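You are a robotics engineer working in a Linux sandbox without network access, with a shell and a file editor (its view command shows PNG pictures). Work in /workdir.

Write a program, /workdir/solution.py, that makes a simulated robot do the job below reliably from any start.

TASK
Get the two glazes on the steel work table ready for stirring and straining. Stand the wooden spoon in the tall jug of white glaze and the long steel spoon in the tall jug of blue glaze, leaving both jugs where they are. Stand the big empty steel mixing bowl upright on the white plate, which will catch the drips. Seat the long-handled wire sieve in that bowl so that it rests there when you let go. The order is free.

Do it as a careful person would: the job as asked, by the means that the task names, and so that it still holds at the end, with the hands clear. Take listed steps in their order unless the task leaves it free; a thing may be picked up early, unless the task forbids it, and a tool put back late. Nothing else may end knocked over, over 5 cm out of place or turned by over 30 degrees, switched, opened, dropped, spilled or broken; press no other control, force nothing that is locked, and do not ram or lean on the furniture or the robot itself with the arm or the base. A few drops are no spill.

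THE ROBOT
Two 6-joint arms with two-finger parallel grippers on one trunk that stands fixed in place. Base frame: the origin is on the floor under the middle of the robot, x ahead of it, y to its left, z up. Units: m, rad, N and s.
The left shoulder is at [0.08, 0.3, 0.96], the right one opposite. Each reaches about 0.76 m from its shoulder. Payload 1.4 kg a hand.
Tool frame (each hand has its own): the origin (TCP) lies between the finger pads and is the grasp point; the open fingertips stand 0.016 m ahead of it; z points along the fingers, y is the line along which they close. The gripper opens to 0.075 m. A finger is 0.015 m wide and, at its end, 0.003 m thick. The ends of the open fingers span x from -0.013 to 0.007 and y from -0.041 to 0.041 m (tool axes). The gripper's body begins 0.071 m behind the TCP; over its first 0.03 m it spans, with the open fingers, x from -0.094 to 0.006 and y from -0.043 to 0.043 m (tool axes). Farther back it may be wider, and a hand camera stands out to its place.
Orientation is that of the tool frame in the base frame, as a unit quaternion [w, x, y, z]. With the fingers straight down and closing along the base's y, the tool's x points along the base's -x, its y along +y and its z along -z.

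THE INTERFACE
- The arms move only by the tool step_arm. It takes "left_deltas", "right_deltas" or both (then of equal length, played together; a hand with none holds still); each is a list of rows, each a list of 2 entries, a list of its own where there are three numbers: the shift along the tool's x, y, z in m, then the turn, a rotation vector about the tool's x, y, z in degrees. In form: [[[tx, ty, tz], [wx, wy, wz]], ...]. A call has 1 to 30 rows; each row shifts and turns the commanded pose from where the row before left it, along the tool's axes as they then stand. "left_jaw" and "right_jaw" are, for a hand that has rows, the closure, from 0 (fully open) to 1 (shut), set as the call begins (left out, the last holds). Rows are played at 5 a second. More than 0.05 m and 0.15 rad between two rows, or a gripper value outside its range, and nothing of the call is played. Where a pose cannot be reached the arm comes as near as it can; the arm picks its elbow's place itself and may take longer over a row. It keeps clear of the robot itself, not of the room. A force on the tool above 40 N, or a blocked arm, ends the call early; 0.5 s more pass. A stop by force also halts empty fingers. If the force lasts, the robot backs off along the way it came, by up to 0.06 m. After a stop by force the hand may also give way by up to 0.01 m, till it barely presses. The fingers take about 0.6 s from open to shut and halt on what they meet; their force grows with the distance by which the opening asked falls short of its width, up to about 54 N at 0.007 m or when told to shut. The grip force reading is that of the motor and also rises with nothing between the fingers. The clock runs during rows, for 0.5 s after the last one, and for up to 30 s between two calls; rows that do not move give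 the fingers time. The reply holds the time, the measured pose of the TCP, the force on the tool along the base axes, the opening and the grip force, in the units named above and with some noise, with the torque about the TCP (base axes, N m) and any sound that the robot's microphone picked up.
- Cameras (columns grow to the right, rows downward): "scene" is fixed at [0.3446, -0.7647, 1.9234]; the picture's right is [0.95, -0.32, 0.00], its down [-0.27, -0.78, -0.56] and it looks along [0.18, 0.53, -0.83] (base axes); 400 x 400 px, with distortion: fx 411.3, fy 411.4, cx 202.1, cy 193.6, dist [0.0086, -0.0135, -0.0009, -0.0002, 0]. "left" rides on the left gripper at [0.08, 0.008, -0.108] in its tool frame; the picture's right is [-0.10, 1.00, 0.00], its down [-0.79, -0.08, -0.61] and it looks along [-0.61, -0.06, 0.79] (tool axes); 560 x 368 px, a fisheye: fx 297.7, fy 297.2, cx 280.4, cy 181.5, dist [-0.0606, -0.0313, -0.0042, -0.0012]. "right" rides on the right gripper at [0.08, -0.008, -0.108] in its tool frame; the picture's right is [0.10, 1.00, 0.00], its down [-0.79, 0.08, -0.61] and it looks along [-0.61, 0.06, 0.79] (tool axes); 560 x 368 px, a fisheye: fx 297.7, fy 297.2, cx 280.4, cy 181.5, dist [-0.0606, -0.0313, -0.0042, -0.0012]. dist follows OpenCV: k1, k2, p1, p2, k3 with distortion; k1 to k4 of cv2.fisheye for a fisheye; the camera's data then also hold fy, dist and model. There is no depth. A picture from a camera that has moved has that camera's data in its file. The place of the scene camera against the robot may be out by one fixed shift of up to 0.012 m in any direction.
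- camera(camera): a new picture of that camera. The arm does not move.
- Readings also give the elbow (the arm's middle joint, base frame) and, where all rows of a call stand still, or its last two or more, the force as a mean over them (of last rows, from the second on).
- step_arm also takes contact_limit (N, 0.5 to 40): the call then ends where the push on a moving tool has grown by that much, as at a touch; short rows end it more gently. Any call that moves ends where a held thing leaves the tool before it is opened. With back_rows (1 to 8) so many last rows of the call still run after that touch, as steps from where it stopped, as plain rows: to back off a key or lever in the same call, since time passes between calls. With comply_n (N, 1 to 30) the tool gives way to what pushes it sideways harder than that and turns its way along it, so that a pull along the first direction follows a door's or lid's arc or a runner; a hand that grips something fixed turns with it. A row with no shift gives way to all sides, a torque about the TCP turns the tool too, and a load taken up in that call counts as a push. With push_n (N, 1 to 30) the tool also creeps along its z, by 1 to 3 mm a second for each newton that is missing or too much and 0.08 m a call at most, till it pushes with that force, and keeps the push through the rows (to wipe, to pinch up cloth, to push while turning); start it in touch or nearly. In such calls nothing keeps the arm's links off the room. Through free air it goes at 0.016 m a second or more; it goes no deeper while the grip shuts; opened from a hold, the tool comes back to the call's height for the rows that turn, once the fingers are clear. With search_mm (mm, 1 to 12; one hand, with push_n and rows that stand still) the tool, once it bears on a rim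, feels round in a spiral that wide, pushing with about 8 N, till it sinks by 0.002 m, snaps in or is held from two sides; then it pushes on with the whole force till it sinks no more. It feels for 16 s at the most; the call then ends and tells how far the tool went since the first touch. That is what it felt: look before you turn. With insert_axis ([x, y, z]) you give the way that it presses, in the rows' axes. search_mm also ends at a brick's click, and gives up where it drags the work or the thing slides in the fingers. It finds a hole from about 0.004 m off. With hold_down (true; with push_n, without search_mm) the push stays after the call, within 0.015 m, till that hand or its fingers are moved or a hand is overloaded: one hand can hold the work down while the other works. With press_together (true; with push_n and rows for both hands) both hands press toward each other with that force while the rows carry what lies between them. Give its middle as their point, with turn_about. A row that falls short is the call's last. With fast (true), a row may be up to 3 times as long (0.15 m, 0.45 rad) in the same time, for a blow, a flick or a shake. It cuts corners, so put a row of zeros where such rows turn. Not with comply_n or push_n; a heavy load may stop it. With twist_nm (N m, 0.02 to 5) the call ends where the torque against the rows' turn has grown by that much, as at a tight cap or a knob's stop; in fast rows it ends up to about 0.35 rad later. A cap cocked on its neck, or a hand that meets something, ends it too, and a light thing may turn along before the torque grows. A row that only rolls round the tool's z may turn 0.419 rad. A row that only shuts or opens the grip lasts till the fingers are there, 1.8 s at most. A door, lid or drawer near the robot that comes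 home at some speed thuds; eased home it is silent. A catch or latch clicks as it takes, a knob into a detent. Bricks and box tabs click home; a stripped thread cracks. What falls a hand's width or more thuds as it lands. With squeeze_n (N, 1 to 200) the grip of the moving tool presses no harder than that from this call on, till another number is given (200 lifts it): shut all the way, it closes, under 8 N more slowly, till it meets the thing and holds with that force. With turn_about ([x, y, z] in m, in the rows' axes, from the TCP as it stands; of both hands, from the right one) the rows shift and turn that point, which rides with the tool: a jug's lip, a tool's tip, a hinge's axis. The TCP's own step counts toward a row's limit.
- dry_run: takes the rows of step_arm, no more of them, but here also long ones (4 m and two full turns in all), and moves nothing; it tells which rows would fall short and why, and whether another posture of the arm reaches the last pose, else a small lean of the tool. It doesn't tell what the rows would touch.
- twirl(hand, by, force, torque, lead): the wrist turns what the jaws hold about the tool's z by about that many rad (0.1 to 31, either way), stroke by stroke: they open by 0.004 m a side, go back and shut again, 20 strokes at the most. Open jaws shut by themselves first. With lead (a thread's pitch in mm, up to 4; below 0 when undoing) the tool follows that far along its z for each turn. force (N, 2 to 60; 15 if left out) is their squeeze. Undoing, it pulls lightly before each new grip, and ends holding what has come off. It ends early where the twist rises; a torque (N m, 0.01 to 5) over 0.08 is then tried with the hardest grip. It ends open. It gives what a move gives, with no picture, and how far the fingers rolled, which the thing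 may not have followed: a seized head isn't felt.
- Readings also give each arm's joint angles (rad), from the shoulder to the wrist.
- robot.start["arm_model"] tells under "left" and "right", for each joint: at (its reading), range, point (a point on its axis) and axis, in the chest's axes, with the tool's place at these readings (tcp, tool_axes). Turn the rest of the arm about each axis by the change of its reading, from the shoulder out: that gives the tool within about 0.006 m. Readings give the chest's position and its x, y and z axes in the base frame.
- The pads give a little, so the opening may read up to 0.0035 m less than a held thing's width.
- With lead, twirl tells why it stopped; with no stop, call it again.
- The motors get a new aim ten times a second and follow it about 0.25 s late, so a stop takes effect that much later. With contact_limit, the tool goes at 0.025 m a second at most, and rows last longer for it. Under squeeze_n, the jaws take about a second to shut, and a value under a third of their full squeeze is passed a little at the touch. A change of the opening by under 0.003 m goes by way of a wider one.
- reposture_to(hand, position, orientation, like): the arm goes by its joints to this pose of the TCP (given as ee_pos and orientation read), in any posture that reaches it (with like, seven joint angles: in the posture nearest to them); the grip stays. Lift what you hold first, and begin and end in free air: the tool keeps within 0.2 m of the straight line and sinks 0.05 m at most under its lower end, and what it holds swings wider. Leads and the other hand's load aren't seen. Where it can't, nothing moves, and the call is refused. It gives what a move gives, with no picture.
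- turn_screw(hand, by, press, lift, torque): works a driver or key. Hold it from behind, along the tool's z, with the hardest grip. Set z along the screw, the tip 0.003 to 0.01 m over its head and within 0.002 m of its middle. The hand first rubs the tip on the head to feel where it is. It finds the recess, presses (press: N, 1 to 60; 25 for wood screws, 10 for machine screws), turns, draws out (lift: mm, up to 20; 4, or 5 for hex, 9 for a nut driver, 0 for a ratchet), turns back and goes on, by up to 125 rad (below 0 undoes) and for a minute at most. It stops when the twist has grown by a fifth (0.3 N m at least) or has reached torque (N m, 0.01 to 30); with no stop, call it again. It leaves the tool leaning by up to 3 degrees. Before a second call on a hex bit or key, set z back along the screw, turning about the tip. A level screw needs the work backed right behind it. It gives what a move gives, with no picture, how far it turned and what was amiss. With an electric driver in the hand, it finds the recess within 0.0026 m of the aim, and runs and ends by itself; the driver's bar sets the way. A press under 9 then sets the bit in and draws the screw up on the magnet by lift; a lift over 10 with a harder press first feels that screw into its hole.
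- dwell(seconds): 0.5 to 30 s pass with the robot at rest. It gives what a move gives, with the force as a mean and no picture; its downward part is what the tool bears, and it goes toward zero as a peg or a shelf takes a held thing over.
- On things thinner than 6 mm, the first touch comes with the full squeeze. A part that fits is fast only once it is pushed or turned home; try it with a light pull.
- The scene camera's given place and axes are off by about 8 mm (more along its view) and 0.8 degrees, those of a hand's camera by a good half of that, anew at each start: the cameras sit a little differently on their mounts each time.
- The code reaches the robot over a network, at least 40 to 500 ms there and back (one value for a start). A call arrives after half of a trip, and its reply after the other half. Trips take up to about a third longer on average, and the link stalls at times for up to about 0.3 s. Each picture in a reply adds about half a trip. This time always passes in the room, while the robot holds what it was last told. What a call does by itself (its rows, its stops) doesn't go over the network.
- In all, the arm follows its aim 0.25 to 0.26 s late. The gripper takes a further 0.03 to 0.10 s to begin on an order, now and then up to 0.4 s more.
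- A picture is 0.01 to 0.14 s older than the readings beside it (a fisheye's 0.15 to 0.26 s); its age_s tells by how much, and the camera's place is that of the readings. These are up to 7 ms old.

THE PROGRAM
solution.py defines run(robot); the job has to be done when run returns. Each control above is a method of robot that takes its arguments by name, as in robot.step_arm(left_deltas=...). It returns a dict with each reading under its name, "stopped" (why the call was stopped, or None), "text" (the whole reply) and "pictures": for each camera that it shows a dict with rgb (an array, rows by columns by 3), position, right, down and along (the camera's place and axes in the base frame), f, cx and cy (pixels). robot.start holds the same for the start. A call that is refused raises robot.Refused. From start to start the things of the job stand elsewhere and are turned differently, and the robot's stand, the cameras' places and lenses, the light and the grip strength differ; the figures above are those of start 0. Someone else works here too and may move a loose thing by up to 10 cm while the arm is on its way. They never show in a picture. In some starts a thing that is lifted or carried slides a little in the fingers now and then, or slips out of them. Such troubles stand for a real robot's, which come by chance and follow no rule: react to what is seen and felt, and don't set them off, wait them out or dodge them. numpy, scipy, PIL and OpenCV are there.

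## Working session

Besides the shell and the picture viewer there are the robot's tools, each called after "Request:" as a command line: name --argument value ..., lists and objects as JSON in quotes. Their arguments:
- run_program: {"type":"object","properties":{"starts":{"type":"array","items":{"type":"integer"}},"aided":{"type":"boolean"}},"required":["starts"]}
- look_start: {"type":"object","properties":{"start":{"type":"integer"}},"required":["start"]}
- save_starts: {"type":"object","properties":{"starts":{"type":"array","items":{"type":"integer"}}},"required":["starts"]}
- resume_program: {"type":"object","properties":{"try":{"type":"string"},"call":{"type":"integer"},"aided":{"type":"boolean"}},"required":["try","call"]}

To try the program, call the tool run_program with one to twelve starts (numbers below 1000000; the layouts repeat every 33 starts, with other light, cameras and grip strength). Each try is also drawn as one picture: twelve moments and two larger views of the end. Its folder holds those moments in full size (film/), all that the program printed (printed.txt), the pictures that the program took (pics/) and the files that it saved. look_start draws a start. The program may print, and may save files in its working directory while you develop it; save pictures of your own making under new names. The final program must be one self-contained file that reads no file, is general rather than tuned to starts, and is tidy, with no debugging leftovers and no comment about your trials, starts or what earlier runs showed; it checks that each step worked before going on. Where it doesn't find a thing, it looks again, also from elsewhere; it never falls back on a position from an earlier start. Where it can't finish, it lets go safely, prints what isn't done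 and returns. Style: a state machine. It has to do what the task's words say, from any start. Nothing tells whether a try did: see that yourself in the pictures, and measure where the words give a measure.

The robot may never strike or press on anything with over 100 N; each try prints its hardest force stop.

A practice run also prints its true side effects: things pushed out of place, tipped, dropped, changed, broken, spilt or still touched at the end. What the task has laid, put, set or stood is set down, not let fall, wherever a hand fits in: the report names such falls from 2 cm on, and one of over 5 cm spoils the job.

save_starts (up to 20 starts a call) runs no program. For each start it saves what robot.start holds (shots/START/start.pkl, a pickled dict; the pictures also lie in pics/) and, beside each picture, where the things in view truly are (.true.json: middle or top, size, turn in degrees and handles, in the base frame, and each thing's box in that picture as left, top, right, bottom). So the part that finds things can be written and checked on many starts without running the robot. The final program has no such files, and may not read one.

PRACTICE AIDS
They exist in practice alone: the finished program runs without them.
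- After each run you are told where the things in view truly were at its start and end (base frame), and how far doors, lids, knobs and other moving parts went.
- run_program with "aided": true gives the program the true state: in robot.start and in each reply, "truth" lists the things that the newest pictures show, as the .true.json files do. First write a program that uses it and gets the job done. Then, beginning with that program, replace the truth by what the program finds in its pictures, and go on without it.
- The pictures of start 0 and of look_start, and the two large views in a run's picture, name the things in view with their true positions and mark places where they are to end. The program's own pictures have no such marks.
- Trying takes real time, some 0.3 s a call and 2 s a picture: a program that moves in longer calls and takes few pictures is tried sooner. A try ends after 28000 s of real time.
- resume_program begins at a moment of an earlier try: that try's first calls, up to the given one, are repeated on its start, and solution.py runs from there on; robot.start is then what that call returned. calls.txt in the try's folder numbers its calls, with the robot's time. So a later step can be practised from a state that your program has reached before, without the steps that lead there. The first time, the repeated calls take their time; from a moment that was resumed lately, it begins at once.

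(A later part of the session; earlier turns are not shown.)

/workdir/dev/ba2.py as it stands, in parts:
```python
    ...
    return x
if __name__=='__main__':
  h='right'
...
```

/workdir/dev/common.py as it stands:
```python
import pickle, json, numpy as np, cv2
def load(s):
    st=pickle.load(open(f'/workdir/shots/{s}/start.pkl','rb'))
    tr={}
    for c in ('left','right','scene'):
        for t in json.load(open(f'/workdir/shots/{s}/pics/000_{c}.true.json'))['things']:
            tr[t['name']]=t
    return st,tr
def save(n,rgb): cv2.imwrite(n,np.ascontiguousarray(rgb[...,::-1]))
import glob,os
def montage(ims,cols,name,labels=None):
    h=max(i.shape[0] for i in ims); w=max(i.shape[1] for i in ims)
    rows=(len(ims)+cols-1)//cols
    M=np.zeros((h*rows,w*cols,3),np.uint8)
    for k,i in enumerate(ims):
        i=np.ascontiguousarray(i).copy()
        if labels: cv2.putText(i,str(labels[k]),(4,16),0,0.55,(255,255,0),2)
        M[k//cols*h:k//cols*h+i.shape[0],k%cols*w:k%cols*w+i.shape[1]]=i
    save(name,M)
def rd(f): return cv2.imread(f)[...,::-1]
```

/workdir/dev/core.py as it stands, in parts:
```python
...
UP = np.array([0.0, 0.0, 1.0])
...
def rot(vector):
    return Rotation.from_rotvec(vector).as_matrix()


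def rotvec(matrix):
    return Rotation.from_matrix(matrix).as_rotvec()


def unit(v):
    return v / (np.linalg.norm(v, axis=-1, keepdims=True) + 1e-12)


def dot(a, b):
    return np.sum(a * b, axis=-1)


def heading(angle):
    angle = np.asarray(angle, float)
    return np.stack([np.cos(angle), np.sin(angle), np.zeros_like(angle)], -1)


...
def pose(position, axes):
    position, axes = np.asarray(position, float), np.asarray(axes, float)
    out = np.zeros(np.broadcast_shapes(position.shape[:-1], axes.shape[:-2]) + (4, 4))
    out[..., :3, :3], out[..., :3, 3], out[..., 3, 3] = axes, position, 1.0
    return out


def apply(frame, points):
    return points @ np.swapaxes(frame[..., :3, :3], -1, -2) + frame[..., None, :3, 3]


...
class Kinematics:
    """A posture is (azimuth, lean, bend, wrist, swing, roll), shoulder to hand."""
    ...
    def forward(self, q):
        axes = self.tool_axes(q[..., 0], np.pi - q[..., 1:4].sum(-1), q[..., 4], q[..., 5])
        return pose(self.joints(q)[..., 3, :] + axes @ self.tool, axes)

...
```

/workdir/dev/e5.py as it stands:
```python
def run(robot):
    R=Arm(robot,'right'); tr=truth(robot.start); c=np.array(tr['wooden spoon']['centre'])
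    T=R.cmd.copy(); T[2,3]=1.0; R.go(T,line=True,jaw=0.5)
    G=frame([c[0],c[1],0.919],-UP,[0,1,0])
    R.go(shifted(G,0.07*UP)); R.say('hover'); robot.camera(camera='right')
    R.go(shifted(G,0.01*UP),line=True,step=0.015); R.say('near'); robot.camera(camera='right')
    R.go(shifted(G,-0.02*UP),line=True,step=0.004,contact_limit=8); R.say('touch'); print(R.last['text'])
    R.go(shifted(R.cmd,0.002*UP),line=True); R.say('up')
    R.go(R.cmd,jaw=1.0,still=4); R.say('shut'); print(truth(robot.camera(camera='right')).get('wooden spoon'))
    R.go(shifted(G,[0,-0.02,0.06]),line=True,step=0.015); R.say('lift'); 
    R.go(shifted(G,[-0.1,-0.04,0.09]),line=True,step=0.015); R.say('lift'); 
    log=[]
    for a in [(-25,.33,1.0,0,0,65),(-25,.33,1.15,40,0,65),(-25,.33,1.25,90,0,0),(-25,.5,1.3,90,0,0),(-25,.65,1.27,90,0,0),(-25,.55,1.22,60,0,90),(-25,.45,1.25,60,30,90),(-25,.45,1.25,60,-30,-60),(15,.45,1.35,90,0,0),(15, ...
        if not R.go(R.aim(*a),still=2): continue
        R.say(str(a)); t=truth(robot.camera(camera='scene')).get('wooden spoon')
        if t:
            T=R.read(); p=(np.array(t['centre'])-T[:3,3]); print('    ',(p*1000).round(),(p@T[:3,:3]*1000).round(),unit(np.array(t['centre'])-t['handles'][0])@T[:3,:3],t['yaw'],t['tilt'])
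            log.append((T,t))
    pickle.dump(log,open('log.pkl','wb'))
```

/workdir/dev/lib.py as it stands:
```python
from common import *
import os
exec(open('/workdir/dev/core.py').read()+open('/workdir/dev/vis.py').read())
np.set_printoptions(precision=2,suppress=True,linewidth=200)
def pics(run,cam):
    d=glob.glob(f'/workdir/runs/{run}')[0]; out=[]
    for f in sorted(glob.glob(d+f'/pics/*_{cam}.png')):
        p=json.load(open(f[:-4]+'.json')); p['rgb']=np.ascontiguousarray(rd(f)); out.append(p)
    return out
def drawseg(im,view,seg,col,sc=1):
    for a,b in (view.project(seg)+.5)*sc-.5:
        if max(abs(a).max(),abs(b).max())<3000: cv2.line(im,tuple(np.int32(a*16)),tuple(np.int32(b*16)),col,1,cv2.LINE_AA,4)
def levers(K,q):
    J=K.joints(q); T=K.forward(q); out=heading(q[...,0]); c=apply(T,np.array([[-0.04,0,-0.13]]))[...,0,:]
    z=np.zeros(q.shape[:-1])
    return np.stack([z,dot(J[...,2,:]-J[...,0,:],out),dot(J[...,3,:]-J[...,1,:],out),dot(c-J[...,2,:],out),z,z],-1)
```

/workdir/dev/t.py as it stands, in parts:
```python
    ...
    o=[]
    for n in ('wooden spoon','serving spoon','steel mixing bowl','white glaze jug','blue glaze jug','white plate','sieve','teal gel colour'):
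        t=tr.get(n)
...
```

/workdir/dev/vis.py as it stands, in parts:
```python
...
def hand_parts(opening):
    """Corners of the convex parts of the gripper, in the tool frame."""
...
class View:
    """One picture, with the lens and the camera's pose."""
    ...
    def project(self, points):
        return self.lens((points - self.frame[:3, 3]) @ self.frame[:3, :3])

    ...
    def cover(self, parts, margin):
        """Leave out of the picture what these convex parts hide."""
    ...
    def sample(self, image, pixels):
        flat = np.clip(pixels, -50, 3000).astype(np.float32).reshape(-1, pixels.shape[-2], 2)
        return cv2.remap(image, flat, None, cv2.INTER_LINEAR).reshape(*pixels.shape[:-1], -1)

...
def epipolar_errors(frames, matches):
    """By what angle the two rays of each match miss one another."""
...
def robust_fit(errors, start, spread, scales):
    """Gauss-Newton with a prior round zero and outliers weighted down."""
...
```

```bash
cd /workdir/dev; cat > g4.py <<'EOF'
from lib import *
import pickle
D=pickle.load(open('g.pkl','rb'))
for (s,h),(Q,M,obs,mount,x0) in D.items():
    if h=='left' or s not in (7,11,0): continue
    st,tr=load(s); K=Kinematics(st,h); lev=levers(K,Q); n=len(Q)
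    SAG=np.radians([0,2.0,3.0,6.0,0,0])
    T0=K.forward(Q)
    R0=K.forward(Q+x0[:6]+SAG*lev)[:,:3,:3]
    def tools(x):
        y=x[:6*n].reshape(n,6)
        return pose(T0[:,:3,3]+y[:,:3],rot(y[:,3:])@R0)
    fr=lambda x: tools(x)@mount
    def cerr(x):
        F=fr(x); out=[]
        for i,nm,c,u,rays in obs:
            d=rays@F[i,:3,:3].T; o=F[i,:3,3]; t=(c[2]-o[2])/d[:,2]; P=o+t[:,None]*d
            r=np.linalg.norm((P-c)[:,:2],axis=1); e=unit((P-c)*[1,1,0])
            tang=np.cross(UP,e); nrm=unit(np.cross(tang,d))
            out.append((r-((.124+x[-2]) if 'bowl' in nm else (.128+x[-1])))*abs(dot(e,nrm))/t)
        return np.concatenate(out)
    sig=np.r_[np.tile([.01]*3+[.05]*3,n),.002,.001]
    x=robust_fit(lambda x:np.r_[epipolar_errors(fr(x),M),cerr(x)*.7],np.zeros(6*n+2),sig,np.array([20,12,6,3,1.5,1])/298)
    e=epipolar_errors(fr(x),M)*298; c=cerr(x)*298
    print(s,h,'%.1f'%np.log1p(e**2).clip(0,3).sum(),'%.1f'%np.log1p(c**2).sum(),x[-2:]*1000, [(o[0],o[1][:5],len(o[4])) for o in obs])
    T=tools(x); dp=T[:,:3,3]-T0[:,:3,3]; dr=rotvec(T[:,:3,:3]@np.swapaxes(T0[:,:3,:3],1,2))
    for i in range(n):
        o=heading(Q[i,0]); B=np.array([o,np.cross(UP,o),UP])
        print('  ',np.degrees(Q[i]).round(),'arm frame',(B@dp[i]*1000).round(1),'tool',(dp[i]@T0[i,:3,:3]*1000).round(1),'rot',np.degrees(B@dr[i]).round(2))
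EOF
python g4.py
```

```text
0 right 2182.4 47.8 [ 0.73 -0.71] [(1, 'steel', 62), (2, 'steel', 9), (7, 'steel', 37), (8, 'steel', 41), (3, 'white', 46), (4, 'white', 62), (5, 'white', 50), (6, 'white', 26)]
   [ -19.   -6.   60.   64.  -18. -110.] arm frame [ 4.2 -1.8 -8.2] tool [-2.4  4.7  7.8] rot [ 2.1  -0.24 -1.61]
   [   8.   -6.   60.   64.  -18. -110.] arm frame [-3.6 -2.8 -0.6] tool [ 2.6  3.3 -1.9] rot [ 1.88  0.19 -1.63]
   [  34.   -6.   60.   64.  -18. -110.] arm frame [-2.9 -7.   2.7] tool [ 7.7  1.7 -1.5] rot [ 2.28  0.77 -1.88]
   [  58.   -5.   60.   64.  -18. -110.] arm frame [ 2.3 -9.6 -4.7] tool [6.3 5.5 7. ] rot [ 2.33  0.57 -1.84]
   [45. -9. 52. 88. -0. -0.] arm frame [ 3.6  2.6 -1.5] tool [-1.2  2.6  3.7] rot [ 1.89  1.64 -2.05]
   [ 32.  -6.  60.  64.  18. 110.] arm frame [10.  -0.5  0.8] tool [-1.1  6.1  8. ] rot [ 1.93  2.07 -1.32]
   [ 10.  -6.  60.  64.  18. 110.] arm frame [7.  2.9 1.3] tool [2.5 3.7 6.2] rot [ 2.05  1.92 -1.67]
   [-17.  -6.  60.  64.  18. 110.] arm frame [0.7 1.6 7.6] tool [ 4.7  5.7 -2.3] rot [ 2.31  1.73 -1.1 ]
   [-44.  -6.  60.  64.  18. 110.] arm frame [4.5 1.5 6.6] tool [3.8 7.1 1.3] rot [ 1.73  1.51 -0.95]
7 right 2310.1 83.7 [-0.56 -0.47] [(0, 'steel', 10), (1, 'steel', 56), (2, 'steel', 10), (7, 'steel', 37), (8, 'steel', 35), (3, 'white', 49), (4, 'white', 57), (5, 'white', 49), (6, 'white', 27)]
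   [ -19.   -6.   61.   64.  -18. -110.] arm frame [ 3.5  1.3 -1. ] tool [-2.  -1.5  3. ] rot [3.63 0.65 0.14]
   [   8.   -6.   60.   64.  -18. -110.] arm frame [-6.6 -0.1  6.3] tool [ 3.4 -1.3 -8.4] rot [ 2.85  0.67 -0.05]
   [  34.   -6.   60.   64.  -18. -110.] arm frame [-7.9  0.9  7.9] tool [  3.4  -2.2 -10.4] rot [ 2.31  0.98 -0.15]
   [  57.   -6.   60.   64.  -17. -110.] arm frame [-4.1  2.3  2.9] tool [-0.5 -0.8 -5.4] rot [ 2.13  1.31 -0.03]
   [ 45. -10.  52.  88.   0.  -1.] arm frame [-6.4  3.8  7.3] tool [-1.5  3.8 -9.6] rot [ 2.66  1.56 -0.4 ]
   [ 32.  -6.  60.  65.  18. 110.] arm frame [-5.7 -4.6  5.1] tool [-1.5  2.4 -8.4] rot [2.59 1.75 0.35]
   [  9.  -5.  59.  64.  18. 110.] arm frame [-3.6 -3.6  5.9] tool [-0.3  3.8 -6.8] rot [2.92 1.65 0.07]
   [-18.  -6.  59.  64.  18. 110.] arm frame [-5.2 -7.  10.8] tool [ -1.1   8.  -11.3] rot [ 3.06  1.73 -0.17]
   [-45.  -6.  59.  64.  18. 110.] arm frame [-1.9 -0.2  3.2] tool [ 1.4  1.6 -3.1] rot [ 2.85  1.7  -0.25]
11 right 1618.6 80.2 [-1.09 -1.39] [(0, 'steel', 10), (1, 'steel', 69), (2, 'steel', 11), (7, 'steel', 39), (8, 'steel', 27), (3, 'white', 56), (4, 'white', 49), (5, 'white', 55), (6, 'white', 25)]
   [ -19.   -6.   60.   64.  -17. -110.] arm frame [ 1.3 -0.7  1.2] tool [ 1.  -1.5  0.7] rot [ 1.09 -0.92  2.5 ]
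   [   8.   -5.   59.   64.  -18. -110.] arm frame [-2.9 -1.5  8.9] tool [ 5.5 -4.9 -6. ] rot [ 1.11 -0.49  2.56]
   [  35.   -6.   60.   64.  -18. -110.] arm frame [-5.4  1.5  6.8] tool [ 2.1 -2.9 -8.1] rot [ 0.69 -0.54  2.5 ]
   [  58.   -6.   60.   64.  -18. -110.] arm frame [ 3.7  3.6 -0.2] tool [-3.7 -3.   2.1] rot [ 0.7  -0.41  2.51]
   [45. -9. 51. 88.  0. -0.] arm frame [1.7 8.7 0. ] tool [-1.1  8.7  1.3] rot [ 0.89 -1.56  1.79]
   [ 32.  -6.  59.  64.  18. 110.] arm frame [-1.   3.2  5.4] tool [ 5.3  2.7 -2.3] rot [ 0.19 -0.92  1.82]
   [  9.  -6.  60.  64.  18. 110.] arm frame [-3.2  3.4  7.5] tool [ 6.7  3.1 -5. ] rot [ 0.35 -0.96  1.57]
   [-18.  -6.  60.  64.  18. 110.] arm frame [-3.9 -2.7 12. ] tool [ 3.2  8.2 -9.4] rot [ 0.51 -1.05  1.67]
   [-45.  -6.  60.  64.  18. 110.] arm frame [-4.4 -6.7  7.6] tool [-2.3  5.8 -9.2] rot [ 1.37 -1.14  0.91]
```

```bash
cd /workdir/dev; cat > f2.py <<'EOF'
from lib import *
import pickle,sys
D=pickle.load(open('g.pkl','rb'))
for name,SAG,sp,alpha in (('nosag',0,1e-5,0),('sag',1,1e-5,0),('sag+pos',1,.003,0),('alpha',1,.003,1)):
  print(name); E=[]
  for (s,h),(Q,M,obs,mount,x0) in D.items():
    st,tr=load(s); K=Kinematics(st,h); lev=levers(K,Q); T0=K.forward(Q)
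    sag=np.radians([0,1,1,5,0,0])*lev*SAG
    def tools(x):
        T=K.forward(Q+np.r_[x[0],0,0,x[1:4]]+sag)
        o=heading(Q[:,0])
        T[:,:3,3]=T0[:,:3,3]+x[4]*o+x[5]*np.cross(UP,o)+x[6]*UP
        if alpha: T[:,:3,3]+=K.forward(Q+np.r_[x[0],0,0,0,x[2],0])[:,:3,3]-T0[:,:3,3]
        return T
    fr=lambda x: tools(x)@pose(x[7:10],rot(x[10:13]))@mount
    sig=np.r_[np.radians([1,3,3,3]),[sp]*3,[0.004]*3,[0.006]*3]
    x=robust_fit(lambda x:epipolar_errors(fr(x),M),np.zeros(13),sig,np.array([20,12,6,3,1.5,1])/298)
    e=epipolar_errors(fr(x),M)*298; F=fr(x)
    o=''
    for nm,r0 in (('steel',.1235),('white',.1275)):
        ob=[b for b in obs if nm in b[1]]
        if not ob: continue
        def cerr(y):
            out=[]
            for i,_,c,u,rays in ob:
                c=c+y[:3]; d=rays@F[i,:3,:3].T; o=F[i,:3,3]; t=(c[2]-o[2])/d[:,2]; P=o+t[:,None]*d
                r=np.linalg.norm((P-c)[:,:2],axis=1); e=unit((P-c)*[1,1,0]); nrm=unit(np.cross(np.cross(UP,e),d))
                out.append((r-r0-y[3])*abs(dot(e,nrm))/t)
            return np.concatenate(out)
        y=robust_fit(cerr,np.zeros(4),np.array([.03,.03,1e-5,.01]),np.array([20,6,2])/298)
        u=unit((ob[0][2]-K.base)*[1,1,0]); E.append(np.array([y[:3]@u,y[:3]@np.cross(UP,u),y[3]])*1000)
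        o+=' %s %s res %.1f'%(nm,E[-1].round(1),np.sqrt(np.mean(cerr(y)**2))*298)
    print(' ',s,h,'%.0f'%np.log1p(e**2).clip(0,3).sum(),np.degrees(x[:4]).round(1),(x[4:7]*1000).round(1),(x[7:10]*1000).round(1),np.degrees(x[10:]).round(1),o)
  print('mean',np.mean(E,0),'std',np.std(E,0))
EOF
python f2.py
```

```text
nosag
  0 right 2271 [0.1 1.  0.2 2.9] [-0.  0.  0.] [3.5 2.2 1.1] [-0.2  0.2  0. ]  steel [-1.4  4.6 -0.1] res 1.0 white [0.3 8.6 1.1] res 0.7
  0 left 1200 [ 0.7  5.2 -1.8  1.7] [0. 0. 0.] [-0.7  2.9 -2.4] [-0. -0.  0.]  white [-14.5  -4.1   2.8] res 2.0
  1 right 1359 [ 1.2  2.3 -0.6  2. ] [-0. -0.  0.] [1.2 1.  0.4] [-0.1 -0.3  0. ]  steel [-10.4   0.6  -2.4] res 1.9 white [-8.   5.1 -3.3] res 1.8
  1 left 1067 [ 1.4  3.3 -0.8 -0.3] [-0. -0.  0.] [ 4.2 -3.3 -4.2] [ 0.2 -0.2 -0. ]  white [-8.6 -4.   0.8] res 0.7
  7 right 2345 [0.6 2.3 1.2 3. ] [-0.  0.  0.] [-0.6  0.8  0.1] [-0.5  0.1  0. ]  steel [-8.6  1.7 -4.2] res 3.0 white [-5.4  4.1 -2.5] res 1.7
  7 left 1084 [-0.5  1.2  1.9  2.1] [ 0. -0.  0.] [-6.9 -2.5  0. ] [-0.3  0.1  0. ]  white [-10.2   2.2  -1.7] res 0.6
  11 right 1663 [ 0.5 -0.2  1.9  0. ] [-0. -0.  0.] [-2.   2.  -0.5] [-0.1 -0.4  0. ]  steel [-12.3   2.3  -4.7] res 1.6 white [-10.3  -2.2  -3.5] res 0.8
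  11 left 1056 [-0.6  0.6  1.   4.5] [0. 0. 0.] [-3.7  3.9 -1. ] [ 0.1 -0.   0.1]  white [-0.9  1.8 -2.1] res 1.3
  27 right 2066 [ 0.5  0.5  1.5 -2. ] [0. 0. 0.] [-2.9  3.3  1.3] [-0.3 -0.4 -0. ]  steel [-5.4 -0.2  0.4] res 1.1 white [-0.8  3.1  0.9] res 0.9
  27 left 1303 [ 1.1  3.9 -0.1 -1.9] [-0. -0.  0.] [ 1.   1.8 -0.6] [-0.5  0.3 -0. ]  white [-6.3 -6.9 -0. ] res 0.9
  32 right 1739 [ 1.2  2.6 -0.9 -0. ] [-0. -0.  0.] [ 2.4  2.  -0.2] [ 0.1  0.2 -0. ]  steel [-4.5  1.4 -0.1] res 1.0 white [1.2 9.2 1.3] res 0.9
  32 left 1466 [0.2 1.2 0.  1.3] [0. 0. 0.] [-9.4  2.  -1.1] [0.2 0.1 0. ]  white [-5.6  3.2 -2.6] res 1.0
mean [-6.2  1.7 -1.1] std [4.43 4.04 2.11]
sag
  0 right 2260 [0.1 0.2 0.3 2.9] [-0.  0.  0.] [3.6 2.9 0.9] [-0.1  0.2  0. ]  steel [-1.7  5.  -0.1] res 0.9 white [0.1 9.3 1.4] res 0.7
  0 left 1212 [ 0.5  4.6 -1.3  1.5] [0. 0. 0.] [-3.   2.5 -1.6] [0.  0.2 0. ]  white [-16.5  -2.6   2.2] res 2.2
  1 right 1357 [ 0.8  1.4 -0.4  1.8] [-0. -0.  0.] [ 1.1  1.  -0.3] [-0.  -0.3  0. ]  steel [-10.8   0.7  -2.4] res 1.9 white [-8.6  4.8 -3.6] res 1.5
  1 left 1069 [ 1.3  2.6 -0.7 -0.4] [-0. -0.  0.] [ 3.5 -3.7 -4.5] [ 0.2 -0.1 -0. ]  white [-9.6 -3.9  0.8] res 0.7
  7 right 2342 [0.3 1.4 1.4 2.8] [0. 0. 0.] [-0.7  0.8 -0.3] [-0.4  0.1  0. ]  steel [-8.8  1.8 -4.1] res 2.9 white [-5.9  3.9 -2.7] res 1.3
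  7 left 1083 [-0.4  0.3  1.8  2.2] [ 0. -0.  0.] [-6.8 -2.5 -0.3] [-0.3  0.1  0. ]  white [-10.4   2.2  -1.6] res 0.6
  11 right 1660 [ 0.2 -1.1  2.  -0.1] [-0. -0.  0.] [-2.1  2.  -0.9] [-0.1 -0.4 -0. ]  steel [-12.5   2.3  -4.7] res 1.5 white [-10.1  -2.3  -3.2] res 0.7
  11 left 1062 [-0.6 -0.4  0.9  4.5] [0. 0. 0.] [-3.4  3.6 -1. ] [ 0.1 -0.1  0.1]  white [-0.8  1.8 -2.1] res 1.3
  27 right 2064 [ 0.3 -0.5  1.7 -2.1] [0. 0. 0.] [-2.9  3.3  0.9] [-0.3 -0.4 -0. ]  steel [-5.6 -0.1  0.4] res 1.1 white [-0.7  3.3  1.2] res 0.9
  27 left 1327 [ 0.9  3.  -0.4 -1.9] [-0. -0.  0.] [ 0.2  2.  -0.8] [-0.5  0.2 -0. ]  white [-6.9 -7.7 -0.2] res 1.1
  32 right 1731 [ 0.8  1.6 -0.6 -0.2] [-0. -0.  0.] [ 2.4  2.  -0.4] [ 0.1  0.2 -0. ]  steel [-4.5  1.4 -0.1] res 1.0 white [1.6 9.7 1.4] res 1.2
  32 left 1470 [ 0.3  0.2 -0.   1.3] [0. 0. 0.] [-9.   1.9 -1. ] [0.1 0.1 0. ]  white [-5.3  3.2 -2.5] res 0.9
mean [-6.51  1.8  -1.1 ] std [4.78 4.15 2.07]
sag+pos
  0 right 2248 [0.6 0.1 0.4 2.8] [-1.1  4.5  0. ] [4.  2.3 0.8] [-0.1  0.1  0. ]  steel [-2.2 11.8 -0. ] res 0.9 white [-0.2 16.7  1.7] res 0.7
  0 left 1213 [ 0.4  4.8 -0.9  1.2] [0.7 2.8 0. ] [-3.9  1.2 -1.8] [0.  0.3 0. ]  white [-17.7   0.7   2.5] res 2.4
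  1 right 1357 [ 0.8  1.4 -0.4  1.8] [-0.5 -0.1  0. ] [ 0.9  1.  -0.3] [-0.  -0.3  0. ]  steel [-11.5   0.5  -2.5] res 1.8 white [-9.3  4.5 -3.6] res 1.4
  1 left 1064 [ 0.9  2.4 -1.2 -0.1] [-1.7 -5.6  0. ] [ 4.3 -2.  -3.9] [ 0.1 -0.2 -0. ]  white [ -9.8 -11.8   1. ] res 0.7
  7 right 2342 [0.4 1.4 1.4 2.8] [0.2 0.7 0. ] [-0.5  0.8 -0.6] [-0.4  0.1  0. ]  steel [-8.8  2.9 -4. ] res 2.8 white [-5.8  5.1 -2.6] res 1.3
  7 left 1081 [-0.5  0.3  1.7  2.2] [ 1.8 -1.3  0. ] [-6.5 -2.2 -0.6] [-0.3  0.2  0. ]  white [-9.   0.5 -1.5] res 0.6
  11 right 1659 [ 0.1 -1.   2.  -0.1] [-0.1 -1.6  0. ] [-2.7  2.1 -0.7] [-0.1 -0.3 -0. ]  steel [-13.   -0.1  -4.9] res 1.5 white [-10.8  -5.1  -3.3] res 0.7
  11 left 1062 [-0.5 -0.4  1.   4.5] [0.7 1.  0. ] [-3.   3.4 -1. ] [ 0.1 -0.1  0.1]  white [ 0.   2.8 -1.9] res 1.4
  27 right 2055 [ 0.8 -0.4  1.9 -2.2] [0.3 3.7 0. ] [-2.4  3.2  1.1] [-0.2 -0.4 -0. ]  steel [-5.1  6.6  0.6] res 1.1 white [-0.2  9.3  1. ] res 1.0
  27 left 1334 [ 0.6  3.  -0.5 -1.9] [-0.3 -1.1  0. ] [ 0.2  2.1 -0.8] [-0.5  0.1 -0. ]  white [-7.5 -9.5 -0.3] res 1.1
  32 right 1731 [ 0.6  1.6 -0.6 -0.2] [-1.5 -0.9  0. ] [ 1.7  2.1 -0.3] [ 0.1  0.2 -0. ]  steel [-6.3 -0.4 -0.3] res 0.9 white [0.1 7.7 1.3] res 1.4
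  32 left 1468 [0.5 0.2 0.2 1.2] [2.  2.7 0. ] [-7.6  1.4 -1. ] [0.2 0.1 0. ]  white [-2.9  5.7 -1.9] res 0.9
mean [-6.66  2.66 -1.05] std [4.96 6.8  2.11]
alpha
  0 right 2279 [0.  0.1 0.5 2.7] [-0.4  1.8  0. ] [3.2 1.7 1.3] [-0.1  0.2  0. ]  steel [-1.8  9.  -0.2] res 1.0 white [ 0.4 13.   1.4] res 0.8
  0 left 1188 [ 0.   4.  -2.3  1.8] [-0.2 -0.   0. ] [ 0.1  2.6 -1.7] [-0.1 -0.1  0. ]  white [-13.1 -12.4   2.9] res 2.1
  1 right 1361 [-0.   1.4 -0.1  1.7] [-0.5 -2.2  0. ] [0.9 1.2 0.6] [ 0.  -0.2  0. ]  steel [-11.1  -4.2  -2.5] res 2.0 white [-8.7 -0.5 -3.7] res 1.7
  1 left 1077 [ 0.   2.6 -0.5 -0.6] [-1.6 -2.8  0. ] [ 3.4 -3.4 -4.1] [ 0.2 -0.1 -0. ]  white [-10.8 -10.4   0.7] res 0.9
  7 right 2331 [-0.   1.6  2.1  2.4] [ 0.9 -1.1  0. ] [-2.4  1.4  0.3] [-0.3  0.2  0. ]  steel [-10.2   8.1  -4.5] res 3.0 white [-7.3 10.4 -3.3] res 1.3
  7 left 1078 [0.  0.4 1.7 2.2] [1.8 0.6 0. ] [-8.5 -2.4 -1.3] [-0.3  0.2  0. ]  white [-10.4   7.6  -1.8] res 0.8
  11 right 1647 [ 0.  -1.   2.6 -0.4] [ 1.6 -1.   0. ] [-2.3  2.1  0.2] [ 0.  -0.3 -0. ]  steel [-10.3   9.8  -5.2] res 2.0 white [-8.6  5.3 -3.4] res 0.5
  11 left 1062 [ 0.  -0.3  0.8  4.6] [1.  0.6 0. ] [-3.6  4.1 -0.9] [ 0.1 -0.   0.1]  white [-0.2  4.9 -2.2] res 1.3
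  27 right 2082 [-0.  -0.3  1.8 -2.3] [0.4 1.3 0. ] [-1.9  2.8  0.3] [-0.2 -0.4 -0. ]  steel [-5.9  4.6  0.4] res 1.3 white [-1.6  7.9  1.2] res 1.2
  27 left 1405 [ 0.   2.9 -1.2 -1.9] [-1.4 -1.1  0. ] [ 2.3  2.6 -1.1] [-0.5 -0.3 -0. ]  white [ -9.3 -16.1  -0.1] res 0.9
  32 right 1731 [-0.   1.6 -0.4 -0.3] [-1.5 -2.7  0. ] [1.7 2.4 0.2] [ 0.2  0.2 -0. ]  steel [-6.1 -4.4 -0.3] res 0.9 white [0.1 2.4 1.2] res 1.4
  32 left 1462 [ 0.   0.6 -0.5  1.4] [ 2.3 -1.   0. ] [-9.8  2.5 -2.2] [0.1 0.1 0. ]  white [-6.4  0.  -2.8] res 1.1
mean [-6.74  1.94 -1.23] std [4.21 8.19 2.27]
```

```bash
cd /workdir/dev; cat >> lib.py <<'EOF'
def anchored(run,s,h,D=None):
    """views calibrated with the truth as anchors (dev only)"""
    D=D or pickle.load(open('/workdir/dev/g.pkl','rb')); Q,M,obs,mount,x0=D[s,h]
    st,tr=load(s); K=Kinematics(st,h); T0=K.forward(Q); sag=np.radians([0,1,1,5,0,0])*levers(K,Q)
    V=[View(p) for p in pics(run,h)[1:]]
    def fr(x):
        T=K.forward(Q+np.r_[x[0],0,0,x[1:4]]+sag); o=heading(Q[:,0])
        T[:,:3,3]=T0[:,:3,3]+x[4]*o+x[5]*np.cross(UP,o)+x[6]*UP
        return T@pose(x[7:10],rot(x[10:13]))@mount
    def cerr(x):
        F=fr(x); out=[]
        for i,nm,c,u,rays in obs:
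            d=rays@F[i,:3,:3].T; o=F[i,:3,3]; t=(c[2]-o[2])/d[:,2]; P=o+t[:,None]*d
            r=np.linalg.norm((P-c)[:,:2],axis=1); e=unit((P-c)*[1,1,0]); nrm=unit(np.cross(np.cross(UP,e),d))
            out.append((r-(.1235 if 'bowl' in nm else .1275))*abs(dot(e,nrm))/t)
        return np.concatenate(out)
    sig=np.r_[np.radians([1,3,3,3]),[.004]*3,[0.004]*3,[0.006]*3]
    x=robust_fit(lambda x:np.r_[epipolar_errors(fr(x),M),cerr(x)*.7],np.zeros(13),sig,np.array([20,12,6,3,1.5,1])/298)
    for v,q in zip(V,Q): v.cover([apply(K.forward(q),p) for p in hand_parts(0.004)],14)
    for v,f in zip(V,fr(x)): v.frame=f
    return V,tr
def rectify(v,c,size,z,res=0.001):
    xs=np.arange(-size[0]/2,size[0]/2,res); ys=np.arange(-size[1]/2,size[1]/2,res)
    P=np.stack(np.broadcast_arrays(c[0]-xs[:,None],c[1]-ys[None,:],z),-1)
    return v.sample(v.rgb,v.project(P))
EOF
cat > i.py <<'EOF'
from lib import *
ims=[]
for s in (0,7,11):
    V,tr=anchored(f'008_start{s}',s,'left')
    ims+= [V[i].rgb for i in (0,1,5)]
montage(ims,3,'m.png')
V,tr=anchored('008_start0',0,'right')
montage([cv2.resize(V[i].rgb,None,fx=1.5,fy=1.5,interpolation=cv2.INTER_CUBIC) for i in (0,1,2,6,7,8)],2,'m1.png')
EOF
python i.py
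```

```text
(no output)
```

View /workdir/dev/m.png

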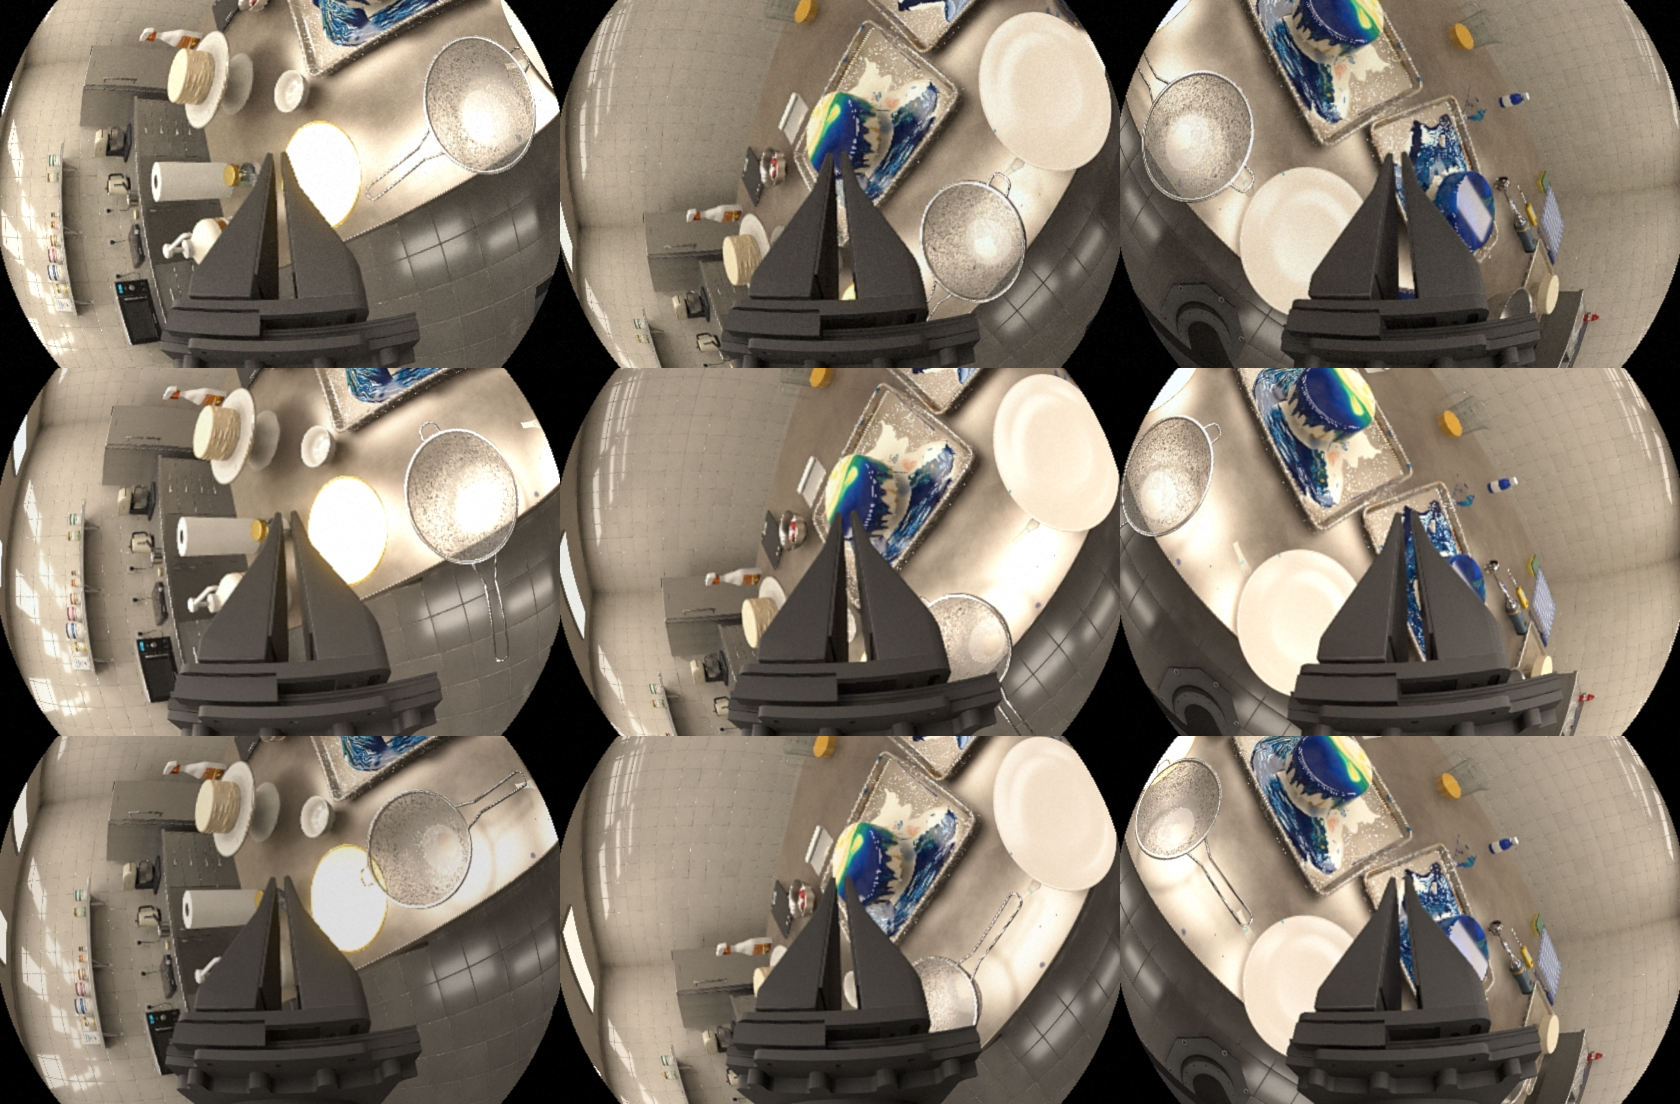

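View /workdir/dev/m1.png

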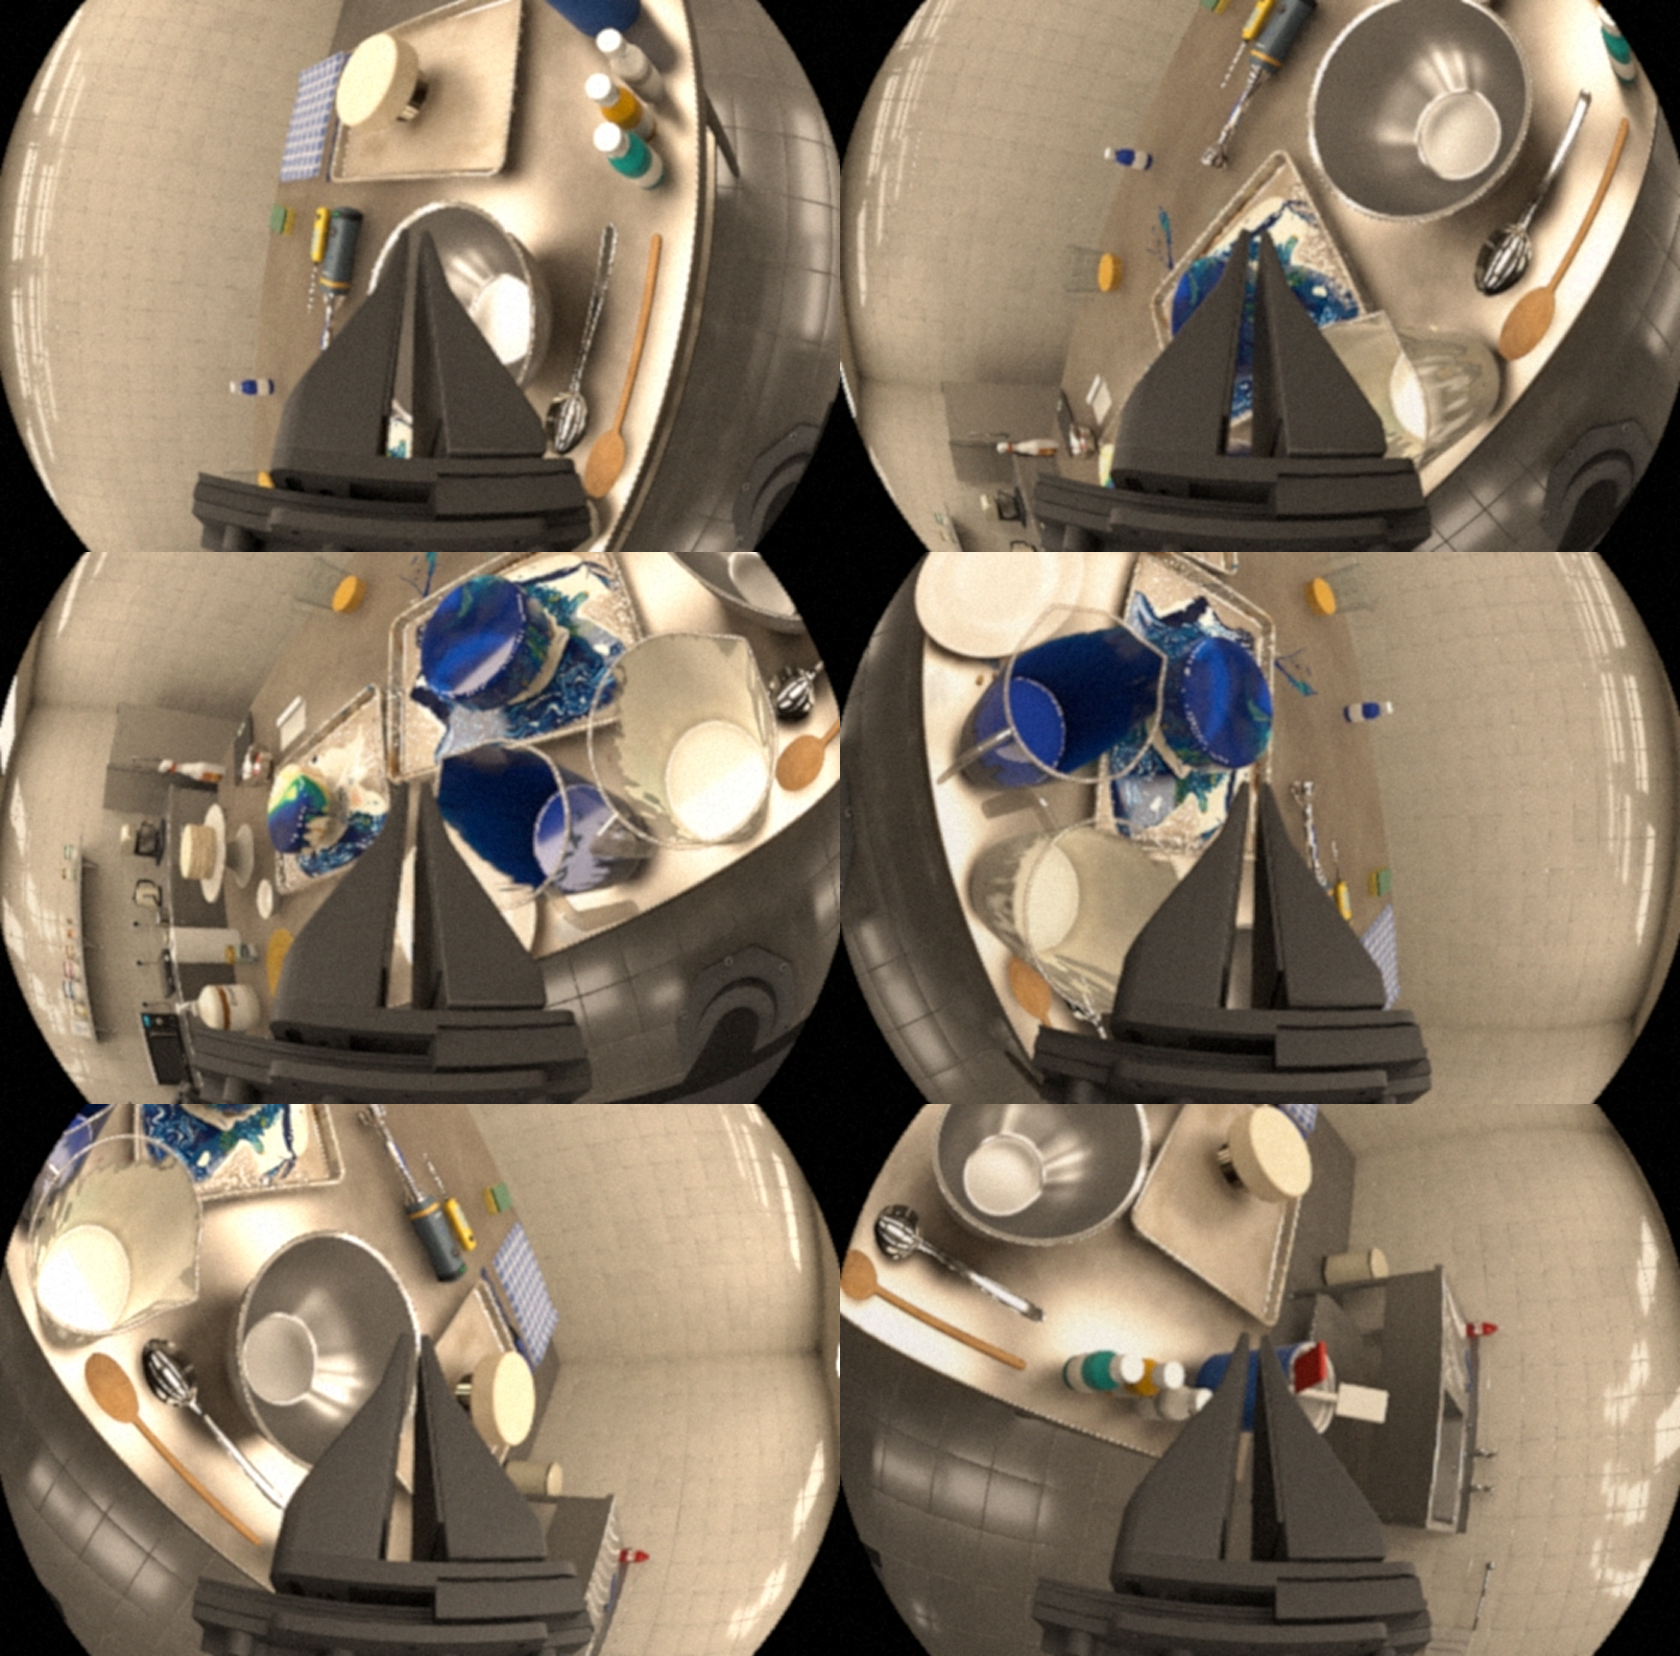

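```bash
cd /workdir/dev; cat > j.py <<'EOF'
from lib import *
def body(t): return pose([*t['centre'][:2],0.9],rot([0,0,np.radians(t['yaw'])]))
def rect(v,F,xr,yr,z,res=0.0005):
    xs=np.arange(*xr,res); ys=np.arange(*yr,res)[::-1]
    P=np.stack(np.broadcast_arrays(xs[None,:],ys[:,None],z),-1)
    im=np.ascontiguousarray(v.sample(v.rgb,v.project(P@F[:3,:3].T+F[:3,3])))
    for x in np.arange(-.2,.21,.05):
        u=int((x-xr[0])/res); cv2.line(im,(u,0),(u,12),(255,0,0),1); cv2.putText(im,'%d'%round(x*1000),(u+2,12),0,.4,(255,0,0))
    for y in np.arange(-.1,.11,.01):
        u=int((yr[1]-y)/res); cv2.line(im,(0,u),(12 if abs(y)>1e-6 else 30,u),(255,0,0),1)
    return im
if __name__=='__main__':
    ims=[]
    for s,iv in ((0,0),(7,0),(11,0),(11,5)):
        V,tr=anchored(f'008_start{s}',s,'left'); F=body(tr['sieve'])
        ims+=[rect(V[iv],F,(-.2,.2),(-.1,.1),z) for z in (0.062,0.085)]
    montage(ims,2,'m.png')
    ims=[]
    for s,iv in ((0,1),(0,8),(7,1),(7,8),(11,1),(27,7)):
        V,tr=anchored(f'008_start{s}',s,'right')
        ims+=[rect(V[iv],body(tr[n]),(-.2,.2),(-.05,.05),z) for n,z in (('wooden spoon',.008),('serving spoon',.014))]
    montage(ims,2,'m1.png')
EOF
python j.py
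```

```text
(no output)
```

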